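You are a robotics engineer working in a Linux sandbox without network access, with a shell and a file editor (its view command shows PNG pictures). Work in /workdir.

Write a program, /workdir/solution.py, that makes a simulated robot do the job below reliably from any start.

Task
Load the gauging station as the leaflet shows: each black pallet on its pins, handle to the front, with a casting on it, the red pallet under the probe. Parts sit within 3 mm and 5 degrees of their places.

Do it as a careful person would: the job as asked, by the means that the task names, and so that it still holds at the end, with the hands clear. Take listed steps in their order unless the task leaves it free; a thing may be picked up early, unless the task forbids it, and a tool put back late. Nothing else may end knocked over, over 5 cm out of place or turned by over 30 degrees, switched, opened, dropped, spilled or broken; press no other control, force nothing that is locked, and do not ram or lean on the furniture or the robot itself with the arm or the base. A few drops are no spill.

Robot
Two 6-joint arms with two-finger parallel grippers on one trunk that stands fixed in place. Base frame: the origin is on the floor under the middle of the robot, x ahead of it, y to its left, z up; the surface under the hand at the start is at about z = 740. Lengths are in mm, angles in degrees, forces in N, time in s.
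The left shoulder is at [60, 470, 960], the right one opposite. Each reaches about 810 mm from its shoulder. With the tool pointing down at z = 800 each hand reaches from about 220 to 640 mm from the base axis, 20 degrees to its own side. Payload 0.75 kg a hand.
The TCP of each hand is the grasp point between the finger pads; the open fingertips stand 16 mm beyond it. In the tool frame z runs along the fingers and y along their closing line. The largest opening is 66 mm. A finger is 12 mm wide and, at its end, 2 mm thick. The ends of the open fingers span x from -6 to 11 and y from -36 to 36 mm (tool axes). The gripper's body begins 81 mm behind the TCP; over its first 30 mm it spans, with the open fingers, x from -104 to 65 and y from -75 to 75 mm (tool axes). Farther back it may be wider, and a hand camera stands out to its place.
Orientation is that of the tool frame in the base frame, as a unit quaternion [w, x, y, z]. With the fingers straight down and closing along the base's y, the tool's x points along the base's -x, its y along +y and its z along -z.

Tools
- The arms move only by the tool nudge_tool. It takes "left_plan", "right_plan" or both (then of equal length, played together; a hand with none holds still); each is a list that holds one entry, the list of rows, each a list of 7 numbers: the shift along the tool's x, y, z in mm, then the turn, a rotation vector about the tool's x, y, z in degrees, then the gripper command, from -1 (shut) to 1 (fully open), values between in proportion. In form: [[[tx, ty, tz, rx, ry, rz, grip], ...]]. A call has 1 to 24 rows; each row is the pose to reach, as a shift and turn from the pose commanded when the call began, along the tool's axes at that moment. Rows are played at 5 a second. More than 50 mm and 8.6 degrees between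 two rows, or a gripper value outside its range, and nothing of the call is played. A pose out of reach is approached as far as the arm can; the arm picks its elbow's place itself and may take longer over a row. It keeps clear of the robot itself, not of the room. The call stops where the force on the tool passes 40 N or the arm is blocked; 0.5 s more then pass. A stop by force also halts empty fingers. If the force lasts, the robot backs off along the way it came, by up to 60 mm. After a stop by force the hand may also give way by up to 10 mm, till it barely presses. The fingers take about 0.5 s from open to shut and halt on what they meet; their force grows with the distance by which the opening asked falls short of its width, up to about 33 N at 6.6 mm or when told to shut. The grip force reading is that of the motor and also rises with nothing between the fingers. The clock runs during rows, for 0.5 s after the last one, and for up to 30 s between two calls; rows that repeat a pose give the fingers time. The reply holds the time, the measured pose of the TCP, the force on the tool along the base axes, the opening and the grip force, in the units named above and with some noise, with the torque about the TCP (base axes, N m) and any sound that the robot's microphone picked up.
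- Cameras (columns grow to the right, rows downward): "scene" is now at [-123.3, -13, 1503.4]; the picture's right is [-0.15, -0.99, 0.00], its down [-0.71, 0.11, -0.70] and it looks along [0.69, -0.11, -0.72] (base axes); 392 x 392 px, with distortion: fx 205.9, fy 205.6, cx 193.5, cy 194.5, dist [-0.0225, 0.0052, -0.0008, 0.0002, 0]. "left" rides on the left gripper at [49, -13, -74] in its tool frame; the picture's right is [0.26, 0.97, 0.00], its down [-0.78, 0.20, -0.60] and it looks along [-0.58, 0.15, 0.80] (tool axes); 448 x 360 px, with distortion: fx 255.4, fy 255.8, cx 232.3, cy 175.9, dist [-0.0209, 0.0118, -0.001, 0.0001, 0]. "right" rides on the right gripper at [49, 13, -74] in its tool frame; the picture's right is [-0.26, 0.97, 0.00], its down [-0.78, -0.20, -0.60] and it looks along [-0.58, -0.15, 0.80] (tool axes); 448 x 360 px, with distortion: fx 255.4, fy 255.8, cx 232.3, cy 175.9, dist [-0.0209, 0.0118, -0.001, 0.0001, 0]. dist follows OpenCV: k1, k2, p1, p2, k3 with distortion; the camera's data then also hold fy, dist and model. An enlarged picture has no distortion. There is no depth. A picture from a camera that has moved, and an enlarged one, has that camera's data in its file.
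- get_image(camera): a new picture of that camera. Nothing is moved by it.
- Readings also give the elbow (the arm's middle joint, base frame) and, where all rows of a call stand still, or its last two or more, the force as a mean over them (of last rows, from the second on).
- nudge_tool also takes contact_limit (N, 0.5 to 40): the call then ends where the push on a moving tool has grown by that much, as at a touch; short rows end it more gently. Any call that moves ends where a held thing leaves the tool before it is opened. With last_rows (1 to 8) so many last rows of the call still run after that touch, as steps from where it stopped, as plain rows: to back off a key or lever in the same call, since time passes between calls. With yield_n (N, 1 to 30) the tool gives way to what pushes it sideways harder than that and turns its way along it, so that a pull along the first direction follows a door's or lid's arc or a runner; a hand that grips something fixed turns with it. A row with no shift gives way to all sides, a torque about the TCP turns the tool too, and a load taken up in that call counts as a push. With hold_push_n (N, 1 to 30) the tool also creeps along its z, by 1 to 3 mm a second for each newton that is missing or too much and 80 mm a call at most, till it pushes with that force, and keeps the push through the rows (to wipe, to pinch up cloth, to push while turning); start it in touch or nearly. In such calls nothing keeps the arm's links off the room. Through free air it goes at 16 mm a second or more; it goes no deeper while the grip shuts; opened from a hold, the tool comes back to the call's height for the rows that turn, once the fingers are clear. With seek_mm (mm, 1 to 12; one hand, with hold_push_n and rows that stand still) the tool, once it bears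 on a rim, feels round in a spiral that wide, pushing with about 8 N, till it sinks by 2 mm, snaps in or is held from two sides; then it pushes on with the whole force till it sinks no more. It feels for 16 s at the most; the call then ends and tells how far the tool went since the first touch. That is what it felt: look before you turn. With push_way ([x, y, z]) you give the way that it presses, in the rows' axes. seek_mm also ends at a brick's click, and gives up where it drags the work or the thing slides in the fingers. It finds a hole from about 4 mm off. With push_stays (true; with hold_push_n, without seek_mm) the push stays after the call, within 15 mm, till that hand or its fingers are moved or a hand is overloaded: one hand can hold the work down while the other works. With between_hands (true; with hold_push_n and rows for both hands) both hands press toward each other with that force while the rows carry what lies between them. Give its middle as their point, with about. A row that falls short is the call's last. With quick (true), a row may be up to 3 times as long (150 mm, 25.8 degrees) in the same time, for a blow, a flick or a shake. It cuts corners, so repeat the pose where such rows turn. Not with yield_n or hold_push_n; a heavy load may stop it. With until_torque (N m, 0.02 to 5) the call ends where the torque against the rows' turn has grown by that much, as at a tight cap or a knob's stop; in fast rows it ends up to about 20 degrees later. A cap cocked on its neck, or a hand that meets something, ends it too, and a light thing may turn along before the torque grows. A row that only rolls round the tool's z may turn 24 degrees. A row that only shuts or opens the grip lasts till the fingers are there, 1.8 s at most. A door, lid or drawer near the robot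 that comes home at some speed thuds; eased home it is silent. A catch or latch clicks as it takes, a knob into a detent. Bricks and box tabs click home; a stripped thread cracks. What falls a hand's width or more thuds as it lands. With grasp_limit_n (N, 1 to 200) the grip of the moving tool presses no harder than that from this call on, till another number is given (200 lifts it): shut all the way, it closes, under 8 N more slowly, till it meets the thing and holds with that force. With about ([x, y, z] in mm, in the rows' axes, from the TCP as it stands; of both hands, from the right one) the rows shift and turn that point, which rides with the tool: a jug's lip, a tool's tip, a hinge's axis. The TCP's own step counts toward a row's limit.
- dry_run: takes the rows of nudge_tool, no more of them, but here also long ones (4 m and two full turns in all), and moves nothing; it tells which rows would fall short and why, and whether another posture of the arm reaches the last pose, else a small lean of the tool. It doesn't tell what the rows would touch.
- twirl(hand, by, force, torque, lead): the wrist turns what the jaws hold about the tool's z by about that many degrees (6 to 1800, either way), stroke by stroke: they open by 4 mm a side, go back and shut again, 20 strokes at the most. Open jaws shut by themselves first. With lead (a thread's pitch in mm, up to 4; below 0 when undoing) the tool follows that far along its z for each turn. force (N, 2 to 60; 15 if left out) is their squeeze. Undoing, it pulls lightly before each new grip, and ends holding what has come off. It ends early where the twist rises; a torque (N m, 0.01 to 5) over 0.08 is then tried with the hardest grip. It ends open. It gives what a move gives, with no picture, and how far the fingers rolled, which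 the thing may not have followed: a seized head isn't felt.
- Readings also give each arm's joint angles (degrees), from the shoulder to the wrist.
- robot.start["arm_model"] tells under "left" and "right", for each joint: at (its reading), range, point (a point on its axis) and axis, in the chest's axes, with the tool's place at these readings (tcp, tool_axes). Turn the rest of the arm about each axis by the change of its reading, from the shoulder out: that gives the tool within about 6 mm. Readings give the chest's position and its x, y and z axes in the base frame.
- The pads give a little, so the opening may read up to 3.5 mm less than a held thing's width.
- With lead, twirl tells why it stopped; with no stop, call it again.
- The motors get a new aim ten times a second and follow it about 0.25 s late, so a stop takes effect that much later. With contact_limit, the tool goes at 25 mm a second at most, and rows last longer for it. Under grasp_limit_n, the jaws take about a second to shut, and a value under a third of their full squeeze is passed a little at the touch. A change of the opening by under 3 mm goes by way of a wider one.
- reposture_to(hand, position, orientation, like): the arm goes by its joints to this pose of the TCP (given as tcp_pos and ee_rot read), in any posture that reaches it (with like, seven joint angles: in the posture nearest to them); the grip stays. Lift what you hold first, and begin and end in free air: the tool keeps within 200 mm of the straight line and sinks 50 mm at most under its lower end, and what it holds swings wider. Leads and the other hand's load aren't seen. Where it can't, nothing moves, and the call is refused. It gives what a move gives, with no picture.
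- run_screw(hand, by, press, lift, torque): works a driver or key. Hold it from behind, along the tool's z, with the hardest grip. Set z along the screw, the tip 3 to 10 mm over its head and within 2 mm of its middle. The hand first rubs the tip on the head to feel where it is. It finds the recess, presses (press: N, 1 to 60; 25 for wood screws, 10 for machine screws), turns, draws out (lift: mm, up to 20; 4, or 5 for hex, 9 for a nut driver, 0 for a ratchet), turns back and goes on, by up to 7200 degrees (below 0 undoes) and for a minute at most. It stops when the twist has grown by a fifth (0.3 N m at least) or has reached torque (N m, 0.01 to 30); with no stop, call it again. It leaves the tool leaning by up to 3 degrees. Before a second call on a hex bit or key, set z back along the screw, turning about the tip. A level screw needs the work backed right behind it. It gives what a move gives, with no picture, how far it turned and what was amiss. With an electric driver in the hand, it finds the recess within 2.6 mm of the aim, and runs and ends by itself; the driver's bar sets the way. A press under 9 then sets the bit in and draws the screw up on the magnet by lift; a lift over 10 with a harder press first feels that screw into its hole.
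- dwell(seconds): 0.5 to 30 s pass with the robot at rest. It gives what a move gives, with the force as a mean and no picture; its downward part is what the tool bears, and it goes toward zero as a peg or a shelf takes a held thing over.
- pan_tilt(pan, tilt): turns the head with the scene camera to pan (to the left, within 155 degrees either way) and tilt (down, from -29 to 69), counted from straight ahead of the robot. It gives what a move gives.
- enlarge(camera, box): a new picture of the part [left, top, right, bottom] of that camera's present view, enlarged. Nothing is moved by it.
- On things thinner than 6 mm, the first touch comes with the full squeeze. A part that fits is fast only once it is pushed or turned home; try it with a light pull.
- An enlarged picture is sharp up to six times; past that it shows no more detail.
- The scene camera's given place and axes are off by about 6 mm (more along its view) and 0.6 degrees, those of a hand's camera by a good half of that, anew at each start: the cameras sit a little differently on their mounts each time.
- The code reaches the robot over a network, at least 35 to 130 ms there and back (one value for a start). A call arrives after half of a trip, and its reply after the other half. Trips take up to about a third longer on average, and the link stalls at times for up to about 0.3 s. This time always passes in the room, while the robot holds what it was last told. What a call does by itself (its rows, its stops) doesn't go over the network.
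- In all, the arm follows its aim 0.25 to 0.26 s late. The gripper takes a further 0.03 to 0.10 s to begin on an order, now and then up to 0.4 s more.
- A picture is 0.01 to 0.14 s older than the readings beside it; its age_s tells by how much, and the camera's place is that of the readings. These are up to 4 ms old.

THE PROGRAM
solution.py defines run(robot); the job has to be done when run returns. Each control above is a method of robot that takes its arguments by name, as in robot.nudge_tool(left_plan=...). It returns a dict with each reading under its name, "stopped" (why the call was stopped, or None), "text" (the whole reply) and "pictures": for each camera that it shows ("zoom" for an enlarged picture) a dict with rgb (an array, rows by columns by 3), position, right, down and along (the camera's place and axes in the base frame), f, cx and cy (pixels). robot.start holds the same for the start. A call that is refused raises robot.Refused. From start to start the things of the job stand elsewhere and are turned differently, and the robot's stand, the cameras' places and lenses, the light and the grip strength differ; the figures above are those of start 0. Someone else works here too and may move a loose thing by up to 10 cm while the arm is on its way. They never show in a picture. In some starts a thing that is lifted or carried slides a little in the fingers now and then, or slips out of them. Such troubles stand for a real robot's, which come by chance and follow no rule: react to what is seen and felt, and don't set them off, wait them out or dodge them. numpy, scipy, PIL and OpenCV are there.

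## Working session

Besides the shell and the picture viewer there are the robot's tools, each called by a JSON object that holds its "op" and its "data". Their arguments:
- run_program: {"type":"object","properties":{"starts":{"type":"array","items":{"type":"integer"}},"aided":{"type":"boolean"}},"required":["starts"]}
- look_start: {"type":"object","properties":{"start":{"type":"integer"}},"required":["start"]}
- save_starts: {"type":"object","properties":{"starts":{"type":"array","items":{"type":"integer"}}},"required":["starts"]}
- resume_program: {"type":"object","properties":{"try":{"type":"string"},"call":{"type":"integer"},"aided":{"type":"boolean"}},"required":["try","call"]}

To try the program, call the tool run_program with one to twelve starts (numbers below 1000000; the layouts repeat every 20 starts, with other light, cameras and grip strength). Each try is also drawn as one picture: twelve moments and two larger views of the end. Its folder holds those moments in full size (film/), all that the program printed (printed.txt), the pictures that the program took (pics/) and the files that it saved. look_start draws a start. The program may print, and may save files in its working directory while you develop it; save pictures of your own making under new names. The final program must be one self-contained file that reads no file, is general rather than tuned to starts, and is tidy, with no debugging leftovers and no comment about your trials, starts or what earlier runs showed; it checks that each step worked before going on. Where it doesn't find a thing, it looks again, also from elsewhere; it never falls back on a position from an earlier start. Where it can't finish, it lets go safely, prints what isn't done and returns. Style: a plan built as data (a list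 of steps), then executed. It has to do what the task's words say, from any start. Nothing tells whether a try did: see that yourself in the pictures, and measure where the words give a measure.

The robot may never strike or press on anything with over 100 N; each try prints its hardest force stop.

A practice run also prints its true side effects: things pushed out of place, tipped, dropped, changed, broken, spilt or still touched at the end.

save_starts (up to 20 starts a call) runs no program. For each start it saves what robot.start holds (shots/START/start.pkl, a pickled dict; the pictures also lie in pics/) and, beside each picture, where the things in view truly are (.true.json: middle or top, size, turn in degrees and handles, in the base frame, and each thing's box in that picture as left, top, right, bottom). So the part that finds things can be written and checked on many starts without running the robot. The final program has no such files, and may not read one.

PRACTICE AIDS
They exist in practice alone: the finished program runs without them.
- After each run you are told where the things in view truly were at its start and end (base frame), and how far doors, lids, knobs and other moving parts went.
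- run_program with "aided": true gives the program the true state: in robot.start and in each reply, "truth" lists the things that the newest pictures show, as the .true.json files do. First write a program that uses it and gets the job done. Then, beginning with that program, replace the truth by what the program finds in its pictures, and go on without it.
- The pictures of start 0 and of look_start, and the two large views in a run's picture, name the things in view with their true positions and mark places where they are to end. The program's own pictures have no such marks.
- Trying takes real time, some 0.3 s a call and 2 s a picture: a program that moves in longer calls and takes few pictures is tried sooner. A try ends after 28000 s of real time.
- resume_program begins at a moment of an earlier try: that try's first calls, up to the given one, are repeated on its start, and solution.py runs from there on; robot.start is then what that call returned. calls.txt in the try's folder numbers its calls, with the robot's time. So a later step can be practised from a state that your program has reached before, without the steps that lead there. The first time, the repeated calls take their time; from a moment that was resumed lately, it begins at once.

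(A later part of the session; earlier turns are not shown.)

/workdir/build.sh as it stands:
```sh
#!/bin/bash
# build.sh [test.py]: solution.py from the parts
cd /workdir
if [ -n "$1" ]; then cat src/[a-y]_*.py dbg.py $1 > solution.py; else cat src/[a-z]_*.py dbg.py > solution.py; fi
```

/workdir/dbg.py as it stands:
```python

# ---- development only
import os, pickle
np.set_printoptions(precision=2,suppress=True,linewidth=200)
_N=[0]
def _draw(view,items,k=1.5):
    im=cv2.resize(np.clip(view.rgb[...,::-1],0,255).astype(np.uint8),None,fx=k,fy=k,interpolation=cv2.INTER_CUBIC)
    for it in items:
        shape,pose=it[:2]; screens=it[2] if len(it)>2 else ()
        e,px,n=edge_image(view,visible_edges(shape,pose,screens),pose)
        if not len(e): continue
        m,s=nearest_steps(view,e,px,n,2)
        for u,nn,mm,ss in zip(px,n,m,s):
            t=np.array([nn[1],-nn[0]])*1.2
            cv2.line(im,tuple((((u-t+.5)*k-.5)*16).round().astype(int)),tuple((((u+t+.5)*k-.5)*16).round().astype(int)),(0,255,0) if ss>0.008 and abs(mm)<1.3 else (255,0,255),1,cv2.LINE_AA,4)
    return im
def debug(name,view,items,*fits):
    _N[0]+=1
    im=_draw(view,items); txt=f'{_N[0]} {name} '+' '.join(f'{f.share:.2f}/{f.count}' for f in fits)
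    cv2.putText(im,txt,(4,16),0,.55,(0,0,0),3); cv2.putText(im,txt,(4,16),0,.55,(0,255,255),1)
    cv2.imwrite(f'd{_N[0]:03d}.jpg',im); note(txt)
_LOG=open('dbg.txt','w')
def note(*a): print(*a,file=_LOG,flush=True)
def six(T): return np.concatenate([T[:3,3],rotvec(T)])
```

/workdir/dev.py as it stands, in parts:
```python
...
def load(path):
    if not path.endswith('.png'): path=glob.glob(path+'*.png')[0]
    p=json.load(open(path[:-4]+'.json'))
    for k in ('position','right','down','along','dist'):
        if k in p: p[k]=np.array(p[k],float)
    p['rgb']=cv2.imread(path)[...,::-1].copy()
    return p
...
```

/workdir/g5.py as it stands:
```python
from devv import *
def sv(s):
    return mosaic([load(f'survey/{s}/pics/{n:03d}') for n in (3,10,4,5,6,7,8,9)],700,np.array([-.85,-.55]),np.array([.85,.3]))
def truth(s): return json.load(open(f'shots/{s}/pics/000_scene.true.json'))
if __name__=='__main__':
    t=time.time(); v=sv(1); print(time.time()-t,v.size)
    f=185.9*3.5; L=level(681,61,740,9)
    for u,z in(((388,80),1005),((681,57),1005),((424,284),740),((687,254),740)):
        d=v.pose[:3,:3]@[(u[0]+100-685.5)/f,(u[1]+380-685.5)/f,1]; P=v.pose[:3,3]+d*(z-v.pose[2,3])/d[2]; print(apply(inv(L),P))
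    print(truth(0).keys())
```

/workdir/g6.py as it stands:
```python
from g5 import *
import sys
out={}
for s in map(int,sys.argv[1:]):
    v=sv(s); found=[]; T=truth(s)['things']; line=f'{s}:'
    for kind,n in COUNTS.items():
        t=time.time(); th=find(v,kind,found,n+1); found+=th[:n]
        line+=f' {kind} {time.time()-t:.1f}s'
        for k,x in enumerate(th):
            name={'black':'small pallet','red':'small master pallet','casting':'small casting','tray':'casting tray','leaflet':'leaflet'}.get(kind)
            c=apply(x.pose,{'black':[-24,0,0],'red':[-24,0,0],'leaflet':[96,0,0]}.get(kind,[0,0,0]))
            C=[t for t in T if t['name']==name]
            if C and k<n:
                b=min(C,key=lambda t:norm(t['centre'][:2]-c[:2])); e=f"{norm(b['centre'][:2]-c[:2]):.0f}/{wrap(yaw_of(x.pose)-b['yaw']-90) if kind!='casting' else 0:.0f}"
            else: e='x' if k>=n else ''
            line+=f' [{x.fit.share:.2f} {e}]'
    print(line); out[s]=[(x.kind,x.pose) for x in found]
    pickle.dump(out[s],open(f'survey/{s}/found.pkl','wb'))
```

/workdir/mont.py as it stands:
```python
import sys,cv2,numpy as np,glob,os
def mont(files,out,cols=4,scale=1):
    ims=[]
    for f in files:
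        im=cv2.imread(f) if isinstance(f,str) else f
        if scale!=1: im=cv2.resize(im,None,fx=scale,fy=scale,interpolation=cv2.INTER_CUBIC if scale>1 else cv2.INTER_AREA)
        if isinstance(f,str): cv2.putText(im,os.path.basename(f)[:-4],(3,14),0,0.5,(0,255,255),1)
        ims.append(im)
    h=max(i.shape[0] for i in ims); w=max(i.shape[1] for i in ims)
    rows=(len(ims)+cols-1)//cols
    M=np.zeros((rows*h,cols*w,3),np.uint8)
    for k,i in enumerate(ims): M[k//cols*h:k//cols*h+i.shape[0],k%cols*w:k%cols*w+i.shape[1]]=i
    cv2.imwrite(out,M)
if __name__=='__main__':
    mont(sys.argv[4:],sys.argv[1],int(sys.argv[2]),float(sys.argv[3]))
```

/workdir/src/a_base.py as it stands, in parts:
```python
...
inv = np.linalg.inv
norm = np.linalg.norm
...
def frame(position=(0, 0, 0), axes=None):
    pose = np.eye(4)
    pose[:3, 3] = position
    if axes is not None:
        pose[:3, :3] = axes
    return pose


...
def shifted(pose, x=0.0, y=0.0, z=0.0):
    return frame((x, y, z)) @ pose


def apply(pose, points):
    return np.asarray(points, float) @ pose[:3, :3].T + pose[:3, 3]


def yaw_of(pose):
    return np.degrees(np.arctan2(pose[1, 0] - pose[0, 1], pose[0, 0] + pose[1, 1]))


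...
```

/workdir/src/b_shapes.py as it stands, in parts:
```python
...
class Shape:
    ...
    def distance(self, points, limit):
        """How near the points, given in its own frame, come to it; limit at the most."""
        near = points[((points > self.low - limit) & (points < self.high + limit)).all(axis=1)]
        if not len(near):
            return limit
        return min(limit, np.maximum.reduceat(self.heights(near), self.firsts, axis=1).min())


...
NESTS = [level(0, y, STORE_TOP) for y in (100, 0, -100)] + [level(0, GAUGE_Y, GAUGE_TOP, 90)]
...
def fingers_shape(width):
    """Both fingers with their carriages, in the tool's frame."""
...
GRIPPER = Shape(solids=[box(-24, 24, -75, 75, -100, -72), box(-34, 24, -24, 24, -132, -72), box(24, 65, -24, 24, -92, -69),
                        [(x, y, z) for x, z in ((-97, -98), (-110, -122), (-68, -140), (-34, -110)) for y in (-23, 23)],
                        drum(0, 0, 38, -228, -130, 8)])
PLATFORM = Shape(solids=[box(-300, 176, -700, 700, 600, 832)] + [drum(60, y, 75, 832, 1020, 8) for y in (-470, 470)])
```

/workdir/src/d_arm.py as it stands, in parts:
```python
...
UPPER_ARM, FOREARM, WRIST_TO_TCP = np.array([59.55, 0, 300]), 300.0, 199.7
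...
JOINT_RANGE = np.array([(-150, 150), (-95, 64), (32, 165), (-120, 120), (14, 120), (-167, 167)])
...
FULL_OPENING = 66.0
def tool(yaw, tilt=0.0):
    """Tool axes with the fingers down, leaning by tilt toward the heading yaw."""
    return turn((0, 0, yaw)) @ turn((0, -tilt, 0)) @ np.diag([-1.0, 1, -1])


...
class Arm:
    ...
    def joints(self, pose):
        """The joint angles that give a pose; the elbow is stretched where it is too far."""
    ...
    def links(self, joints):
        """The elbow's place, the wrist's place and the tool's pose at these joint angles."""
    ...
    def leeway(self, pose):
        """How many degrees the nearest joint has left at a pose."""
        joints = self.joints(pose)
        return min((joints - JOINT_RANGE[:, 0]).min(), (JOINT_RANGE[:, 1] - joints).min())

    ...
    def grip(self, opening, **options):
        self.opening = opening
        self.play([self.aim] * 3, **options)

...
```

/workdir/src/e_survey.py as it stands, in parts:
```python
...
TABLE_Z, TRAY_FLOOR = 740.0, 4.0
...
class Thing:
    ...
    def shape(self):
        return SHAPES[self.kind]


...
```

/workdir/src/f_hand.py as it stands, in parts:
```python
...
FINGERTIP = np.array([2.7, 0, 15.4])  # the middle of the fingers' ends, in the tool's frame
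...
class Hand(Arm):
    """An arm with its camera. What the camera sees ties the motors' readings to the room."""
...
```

```bash
cd /workdir && ls runs/019_start0/pics/*.png | sed 's/.*\///' | tr '\n' ' ' | cut -c1-700; sed -n 36,60p runs/019_start0/calls.txt | tr '\n' ';'
```

```text
000_left.png 000_right.png 000_scene.png 004_left.png 007_right.png 015_left.png 018_left.png 020_left.png 026_left.png 031_scene.png 032_left.png 037_scene.png 049_left.png 051_left.png 053_left.png 060_left.png 065_scene.png 066_left.png 071_scene.png 082_left.png 084_left.png 086_left.png 092_left.png 097_scene.png 098_left.png 103_scene.png 113_left.png 115_left.png 118_left.png 122_left.png 127_scene.png 128_left.png 133_scene.png 143_left.png 145_left.png 147_left.png 151_left.png 156_scene.png 157_left.png 162_scene.png 172_left.png 174_left.png 176_left.png 180_left.png 184_scene.png 185_left.png 190_scene.png 199_left.png 202_left.png 204_left.png 208_left.png 212_scene.png 213_left
36 79.9 s nudge_tool;37 82.3 s nudge_tool;38 84.9 s nudge_tool;39 85.0 s get_image;40 87.9 s nudge_tool;41 88.0 s get_image;42 89.9 s nudge_tool;43 90.0 s get_image;44 91.4 s nudge_tool;45 93.8 s nudge_tool;46 95.4 s nudge_tool;47 97.4 s nudge_tool;48 97.4 s get_image;49 98.8 s nudge_tool;50 100.0 s nudge_tool;51 103.0 s nudge_tool;52 103.1 s get_image;53 103.2 s get_image;54 105.4 s nudge_tool;55 107.5 s nudge_tool;56 128.1 s dwell;57 128.2 s get_image;58 131.8 s nudge_tool;59 133.6 s nudge_tool;60 134.9 s nudge_tool;
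```

View /workdir/runs/019_start0/film.png

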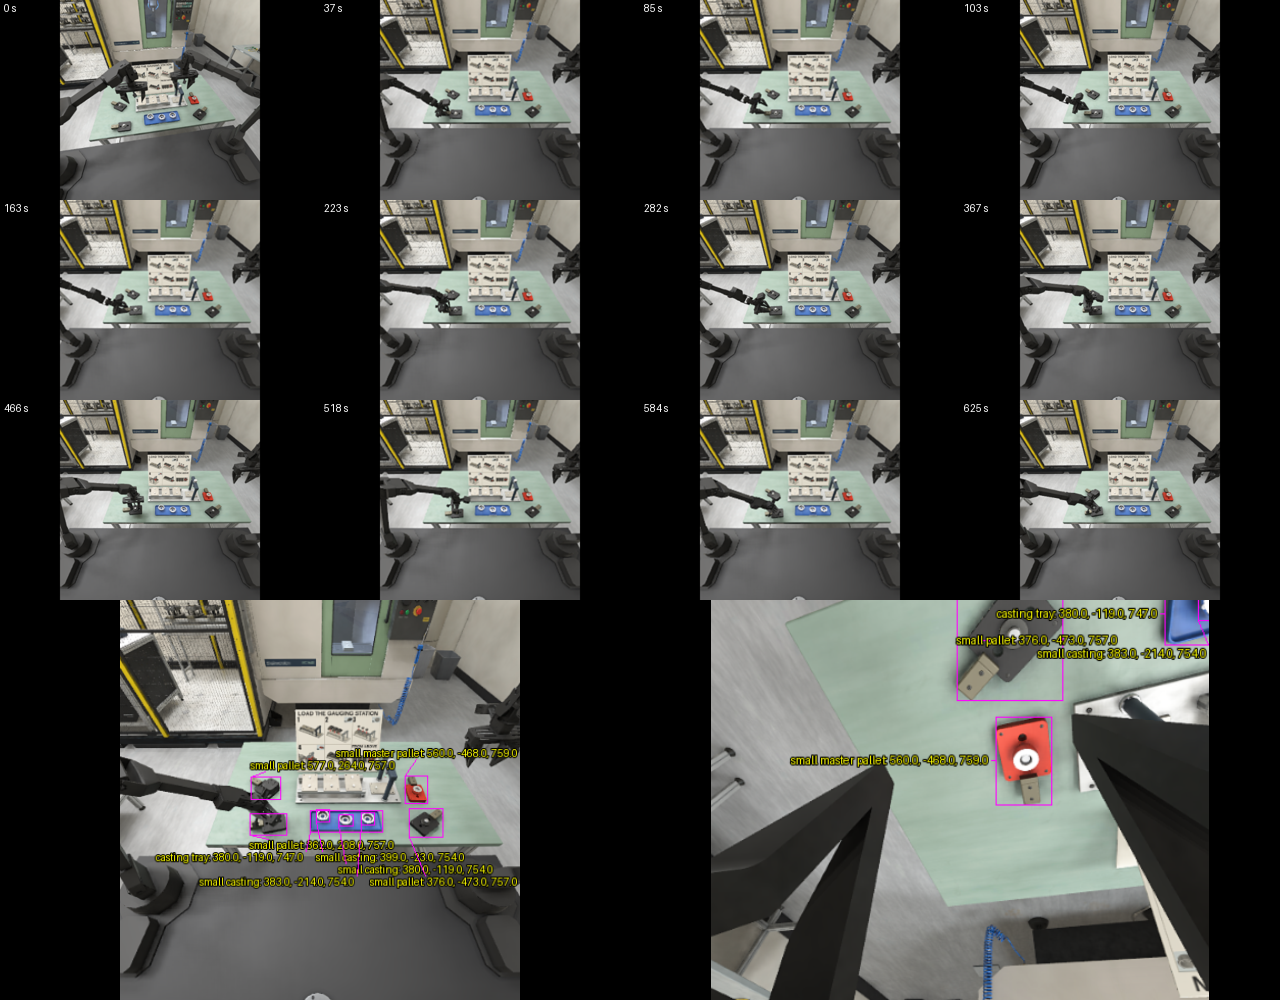

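```bash
cd /workdir/runs/019_start0/pics && ls *_left.png | tail -22 | tr '\n' ' '; cd /workdir; python3 mont.py view/m.png 4 1 runs/019_start0/pics/{060,066,098,128,157,185,213}_left.png $(ls runs/019_start0/pics/*_left.png | tail -11 | sed -n '1p;5p;6p;10p;11p')
```

```text
180_left.png 185_left.png 199_left.png 202_left.png 204_left.png 208_left.png 213_left.png 228_left.png 231_left.png 233_left.png 237_left.png 242_left.png 257_left.png 259_left.png 262_left.png 266_left.png 271_left.png 284_left.png 286_left.png 288_left.png 293_left.png 298_left.png 
```

View /workdir/view/m.png

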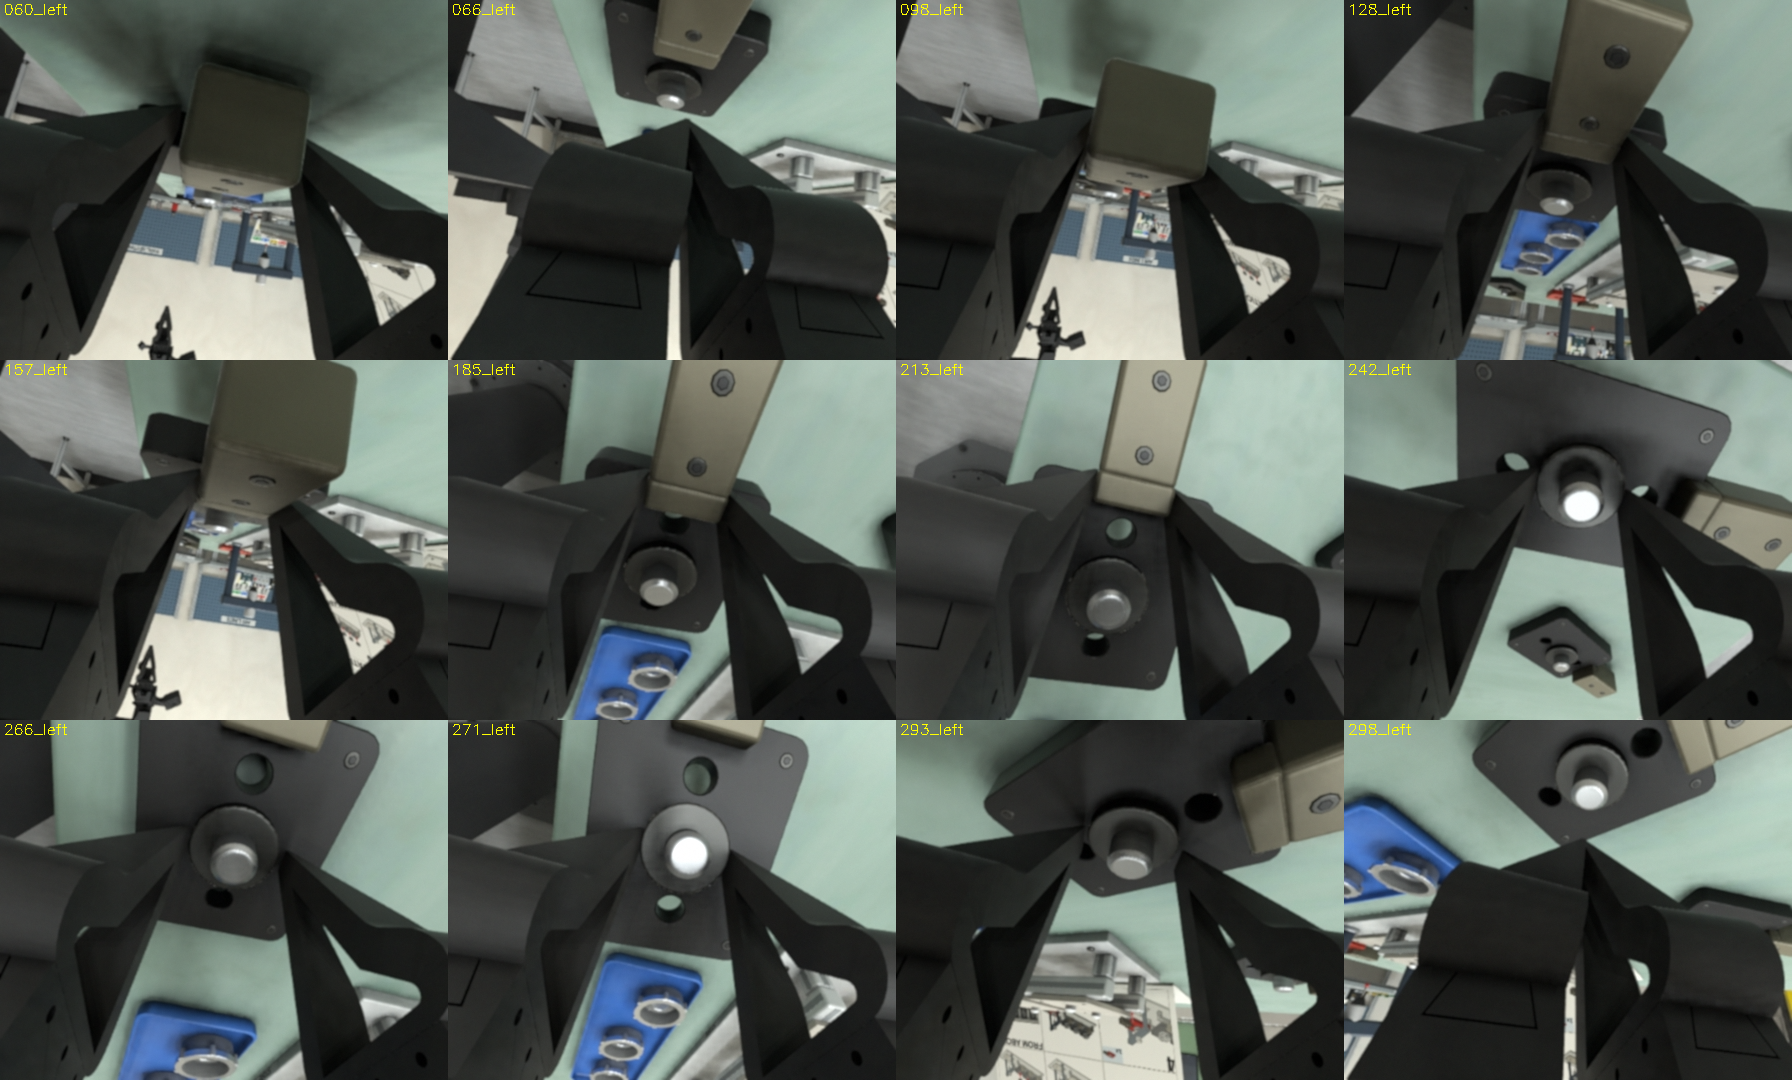

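```bash
cd /workdir
cat > src/g_plan.py <<'E'

# ---------------------------------------------------------------- room to move

def clearance(hand, place, things, width=FULL_OPENING, load=None, limit=40.0):
    """How near the hand, its forearm and a load (shape, hold) come to the things, the table and the platform."""
    elbow, wrist, _ = hand.links(hand.joints(place))
    body = apply(place, GRIPPER.skin)
    parts = [body, apply(place, fingers_shape(round(width)).skin)] + ([apply(place @ load[1], load[0].skin)] if load else [])
    points, forearm = np.vstack(parts), np.linspace(elbow, wrist, 12)
    nearest = min(limit, body[:, 2].min() - TABLE_Z, PLATFORM.distance(points, limit + 10) - 10)
    for thing in things:
        back = inv(thing.pose)
        if thing.shape.distance(apply(back, place[None, :3, 3]), 600) < 600:
            nearest = min(thing.shape.distance(apply(back, points), nearest),
                          thing.shape.distance(apply(back, forearm), nearest + 35) - 35) if nearest > 0 else nearest
    return nearest


def raised(hand, place, height):
    """A place above another, drawn in toward the shoulder as far as the arm's reach asks."""
    place = shifted(place, z=height)
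    inward = hand.shoulder[:2] - (place[:2, 3] - WRIST_TO_TCP * place[:2, 2])
    for _ in range(40):
        if hand.joints(place)[2] > JOINT_RANGE[2, 0] + 4:
            break
        place = shifted(place, *(5 * inward / norm(inward)))
    return place


def backed(place, distance):
    return place @ frame((0, 0, -distance))


# ---------------------------------------------------------------- choosing grips

def fingertips_at(x, z, yaw, tilt):
    """The tool's pose with its fingers' lowest corner at the height z."""
    axes = tool(yaw, tilt) if abs(tilt) < 90 else None
    return frame(np.array([x, 0, z + 4.7 * abs(np.sin(np.radians(tilt)))]) - axes @ FINGERTIP, axes)


# Pallets are held by the handle's neck, close to their middle of weight, where they hardly droop.
NECK_GRIPS = [fingertips_at(-46, 18, yaw, tilt if yaw == 0 else -tilt) for yaw in (0, 180) for tilt in range(-45, 51, 5)]


def fitness(hand, grip, pose, things, width):
    """From 0 to 1, how much room a hand has to take or leave a thing at a pose with this grip."""
    place = pose @ grip
    places = [place, backed(place, 70), shifted(place, z=35)]
    joint_room = min(hand.leeway(each) for each in places) / 15
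    if joint_room <= 0:
        return 0.0
    room = min((clearance(hand, each, things, width, limit=30) - 8) / 22 for each in places)
    return max(0.0, min(1.0, joint_room, room))
E
cat > g7.py <<'E'
from g5 import *
import sys
class Rb: start=pickle.load(open('shots/0/start.pkl','rb'))
H=[Hand(Rb,'left'),Hand(Rb,'right')]
tl=list(range(-45,51,5))*2
def rng(ok):
    o=''
    for f,sl in (('u',slice(0,20)),('f',slice(20,40))):
        t=[a for a,b in zip(tl[sl],ok[sl]) if b>0]
        if t: o+=f'{f}{t[0]}..{t[-1]} '
    return o
for s in range(20):
    th=[Thing(k,p) for k,p in pickle.load(open(f'survey/{s}/found.pkl','rb'))]; st=th[0]
    print(s,'station',st.pose[:2,3].round(),round(yaw_of(st.pose)),'leaf',(inv(st.pose)@th[1].pose)[:2,3].round())
    N={}
    for n in range(4):
        for h in H: N[n,h.name]=np.array([fitness(h,g,st.pose@NESTS[n],th[1:],46)*(clearance(h,st.pose@NESTS[n]@g,[st],46)>12) for g in NECK_GRIPS])
    print('    nests',' | '.join(f'{n}{h[0]} {rng(v)}' for (n,h),v in N.items() if v.any()))
    o=[]
    for t in sorted(th,key=lambda t:-t.pose[1,3]):
        if t.kind in('black','red'):
            F={h.name:np.array([fitness(h,g,t.pose,[x for x in th if x is not t],66) for g in NECK_GRIPS]) for h in H}
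            d=[f'{n}{h[0]}:{np.minimum(v,F[h]).max():.1f}' for (n,h),v in N.items() if (n==3)==(t.kind=='red') and np.minimum(v,F[h]).any()]
            o.append(f"{t.kind[0]}{t.pose[:2,3].round().astype(int)}{yaw_of(t.pose):.0f} "+(' '.join(d) if d else 'RELAY '+' '.join(h[0]+rng(v) for h,v in F.items() if v.any())))
    print('    ',' | '.join(o))
E
time python3 g7.py
```

```text
0 station [558. -63.] 0 leaf [136. -41.]
    nests 0l u20..50 f15..50  | 0r u45..50 f45..50  | 1r u10..50 f10..50  | 2r u-5..50 f-5..50  | 3r u35..50 f25..50 
     b[560 246]-125 0l:0.1 | b[341 193]-91 0l:1.0 | b[ 362 -454]124 0r:0.1 1r:1.0 2r:1.0 | r[ 536 -466]178 RELAY rf-25..10 
1 station [457. -68.] 0 leaf [130. 111.]
    nests 0l u0..50 f-5..50  | 0r u15..50 f15..50  | 1l u35..50 f30..50  | 1r u-10..50 f-10..50  | 2r u-30..50 f-30..50  | 3r u35..50 f25..45 
     b[408 192]-118 0l:1.0 1l:0.4 | b[258 104]-73 RELAY  | b[ 244 -422]91 RELAY  | r[ 418 -518]153 3r:1.0
2 station [506. -75.] 0 leaf [164. -57.]
    nests 0l u10..50 f10..50  | 0r u25..50 f25..50  | 1r u0..50 f-5..50  | 2r u-20..50 f-20..50  | 3r u35..50 f25..50 
     b[502 176]-94 0l:1.0 | b[314 141]-93 0l:1.0 | b[ 346 -462]119 0r:0.7 1r:1.0 2r:1.0 | r[ 582 -481]170 RELAY ru-30..-20 f-30..0 
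3 station [463. 129.] 0 leaf [150.  88.]
    nests 0l u-35..50 f-35..50  | 1l u-20..50 f-20..50  | 2l u0..50 f0..50  | 2r u15..50 f15..50  | 3r u35..50 f25..45 
     b[413 395]-91 0l:1.0 1l:1.0 2l:1.0 | b[256 369]-85 RELAY  | b[ 256 -178]100 2r:0.2 | r[ 437 -314]23 RELAY ru-45..15 
4 station [459. -62.] -1 leaf [146.  85.]
    nests 0l u-5..50 f-5..50  | 0r u20..50 f20..50  | 1l u30..50 f30..50  | 1r u-10..50 f-10..50  | 2r u-30..50 f-30..50  | 3r u35..50 f25..50 
     b[402 178]-96 0l:1.0 1l:0.5 | b[274 157]-93 0l:0.5 1l:0.5 | b[ 318 -463]84 0r:0.8 1r:1.0 2r:1.0 | r[ 531 -521]-37 3r:0.9
5 station [456.  91.] 0 leaf [142.  60.]
    nests 0l u-35..50 f-35..50  | 1l u-15..50 f-15..50  | 2l u10..50 f10..50  | 2r u5..50 f0..50  | 3r u35..50 f25..50 
     b[280 345]-88 0l:0.4 1l:0.4 2l:0.3 | b[483 331]-94 0l:1.0 1l:1.0 2l:1.0 | b[ 313 -301]110 2r:1.0 | r[ 520 -330]-1 3r:0.1
6 station [564.  90.] 0 leaf [115. -30.]
    nests 0l u-5..50 f-10..50  | 1l u10..50 f5..50  | 2l u35..50 f35..50  | 2r u30..50 f25..50  | 3r u35..50 f25..50 
     b[515 397]-106 0l:1.0 1l:1.0 2l:0.4 | b[361 273]-77 0l:1.0 1l:1.0 2l:0.4 | b[ 358 -307]109 2r:0.7 | r[ 536 -322]79 3r:1.0
7 station [447. -29.] 0 leaf [151. 100.]
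    nests 0l u-15..50 f-15..50  | 0r u35..50 f30..50  | 1l u15..50 f10..50  | 1r u-5..50 f-5..50  | 2r u-25..50 f-25..50  | 3r u35..50 f25..45 
     b[419 258]-112 0l:1.0 1l:1.0 | b[242 136]-82 RELAY  | b[ 268 -359]88 RELAY  | r[ 457 -454]-24 3r:0.6
8 station [571.  48.] 0 leaf [145. 101.]
    nests 0l u0..50 f0..50  | 1l u20..50 f15..50  | 2r u20..50 f15..50  | 3r u35..50 f25..50 
     b[611 364]87 0l:0.4 1l:0.0 | b[377 324]-85 0l:1.0 1l:1.0 | b[ 380 -372]77 2r:1.0 | r[ 508 -412]108 3r:1.0
9 station [467.  35.] 0 leaf [188. -29.]
    nests 0l u-20..50 f-20..50  | 1l u0..50 f0..50  | 1r u20..50 f20..50  | 2l u35..50 f35..50  | 2r u-10..50 f-10..50  | 3r u35..50 f25..50 
     b[481 311]-91 0l:1.0 1l:1.0 2l:0.4 | b[266 284]-93 0l:0.1 1l:0.1 2l:0.1 | b[ 287 -322]119 1r:0.8 2r:1.0 | r[ 547 -386]-6 3r:0.0
10 station [603.  73.] 0 leaf [159. -57.]
    nests 0l u5..50 f0..50  | 1l u20..50 f20..50  | 2r u35..50 f30..50  | 3r u35..50 f25..50 
     b[589 378]-110 0l:0.7 1l:0.3 | b[408 344]-91 0l:1.0 1l:1.0 | b[ 426 -247]86 2r:0.6 | r[ 566 -340]176 RELAY ru-40..5 f-45..0 
11 station [451. 127.] 0 leaf [142.  46.]
    nests 0l u-35..50 f-40..50  | 1l u-25..50 f-25..50  | 2l u0..50 f-5..50  | 2r u15..50 f10..50  | 3r u35..50 f25..45 
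     b[410 404]176 0l:1.0 1l:1.0 2l:0.9 | b[241 313]-97 RELAY  | b[ 281 -196]118 2r:1.0 | r[ 452 -344]-118 3r:0.4
12 station [456.  34.] -1 leaf [191.  -7.]
    nests 0l u-25..50 f-25..50  | 1l u-5..50 f-5..50  | 1r u15..50 f15..50  | 2l u30..50 f30..50  | 2r u-10..50 f-10..50  | 3r u35..50 f25..50 
     b[448 335]72 0l:1.0 1l:1.0 | b[278 239]-84 0l:0.3 1l:0.1 | r[ 421 -377]139 3r:1.0 | b[ 234 -386]89 RELAY 
13 station [468.  35.] 0 leaf [174. -41.]
    nests 0l u-20..50 f-20..50  | 1l u0..50 f0..50  | 1r u20..50 f20..50  | 2l u35..50 f35..50  | 2r u-5..50 f-10..50  | 3r u35..50 f25..45 
     b[412 363]103 0l:1.0 1l:1.0 2l:0.2 | b[279 289]-71 0l:0.1 | b[ 281 -311]100 1r:0.8 2r:1.0 | r[ 479 -422]-16 3r:0.4
14 station [570. -16.] 0 leaf [182. -31.]
    nests 0l u10..50 f10..50  | 1l u40..50 f40..50  | 1r u30..50 f25..50  | 2r u5..50 f5..50  | 3r u35..50 f25..45 
     b[379 247]-84 0l:1.0 1l:0.3 | b[561 241]-110 0l:0.7 1l:0.1 | b[ 377 -397]94 1r:0.8 2r:1.0 | r[ 574 -469]-32 3r:0.9
15 station [575. 127.] 0 leaf [197.  11.]
    nests 0l u-10..50 f-10..50  | 1l u5..50 f5..50  | 2l u25..50 f25..50  | 2r u50..50 f45..50  | 3r u35..50 f25..45 
     b[379 406]-86 0l:1.0 1l:1.0 2l:0.8 | b[512 390]-116 0l:1.0 1l:1.0 2l:0.7 | b[ 387 -236]80 2r:0.1 | r[ 574 -351]-121 RELAY ru-45..5 f-45..5 
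16 station [454.  -5.] 0 leaf [151.  57.]
    nests 0l u-15..50 f-20..50  | 1l u5..50 f5..50  | 1r u5..50 f5..50  | 2r u-20..50 f-20..50  | 3r u35..50 f25..50 
     b[455 322]107 0l:1.0 1l:1.0 | b[244 135]-86 RELAY  | b[ 346 -418]76 1r:1.0 2r:1.0 | r[ 528 -484]-104 3r:0.7
17 station [617.  83.] 1 leaf [151.  29.]
    nests 0l u5..50 f5..50  | 1l u20..50 f20..50  | 2r u40..50 f40..50  | 3r u35..50 f25..45 
     b[599 356]-90 0l:0.9 1l:0.7 | b[398 322]-83 0l:1.0 1l:1.0 | b[ 421 -322]104 2r:0.4 | r[ 617 -339]16 RELAY ru-10..25 
18 station [525. -19.] 0 leaf [153. -34.]
    nests 0l u0..50 f0..50  | 1l u30..50 f25..50  | 1r u15..50 f15..50  | 2r u-5..50 f-5..50  | 3r u35..50 f25..50 
     b[320 247]-88 0l:1.0 1l:0.7 | b[535 233]-96 0l:1.0 1l:0.7 | b[ 319 -364]87 1r:1.0 2r:1.0 | r[ 441 -471]-84 RELAY ru-45..25 f-45..10 
19 station [551.  37.] -1 leaf [155.  35.]
    nests 0l u0..50 f-5..50  | 1l u15..50 f15..50  | 1r u45..50 f45..50  | 2r u10..50 f10..50  | 3r u35..50 f25..50 
     b[566 311]-119 0l:0.9 1l:0.4 | b[368 213]-80 0l:1.0 1l:1.0 | b[ 390 -355]105 1r:0.1 2r:1.0 | r[ 598 -378]18 3r:0.2
real	0m53.822s
user	0m52.180s
sys	0m0.265s
```

```bash
cd /workdir; ls; ls src runs; wc -l src/*
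```

```text
a.txt
b.txt
build.sh
dbg.py
dev.py
devv.py
explib.py
g1.py
g2.py
g3.py
g4.py
g5.py
g6.py
g7.py
geo1.py
geo2.pkl
geo2.py
kin0.py
mont.py
pics
runs
shots
solution.py
src
start0
survey
t1.py
t2.py
t3.py
t4.py
t5.py
t6.py
t7.py
t8.py
t9.py
view
vis.py
runs:
002_start1
003_start0
004_start0
005_start1
005_start10
005_start3
005_start4
006_start0
006_start11
006_start2
006_start5
006_start6
006_start7
006_start8
006_start9
007_start12
007_start13
007_start14
007_start15
007_start16
007_start17
007_start18
007_start19
008_start0
009_start0
010_start0
011_start0
012_start0
013_start0
014_start1
015_start1
015_start2
016_start2
017_start1
017_start2
018_start0
019_start0

src:
a_base.py
b_shapes.py
c_vision.py
d_arm.py
e_survey.py
f_hand.py
g_plan.py
   65 src/a_base.py
  200 src/b_shapes.py
  169 src/c_vision.py
  144 src/d_arm.py
   92 src/e_survey.py
   74 src/f_hand.py
   54 src/g_plan.py
  798 total
```

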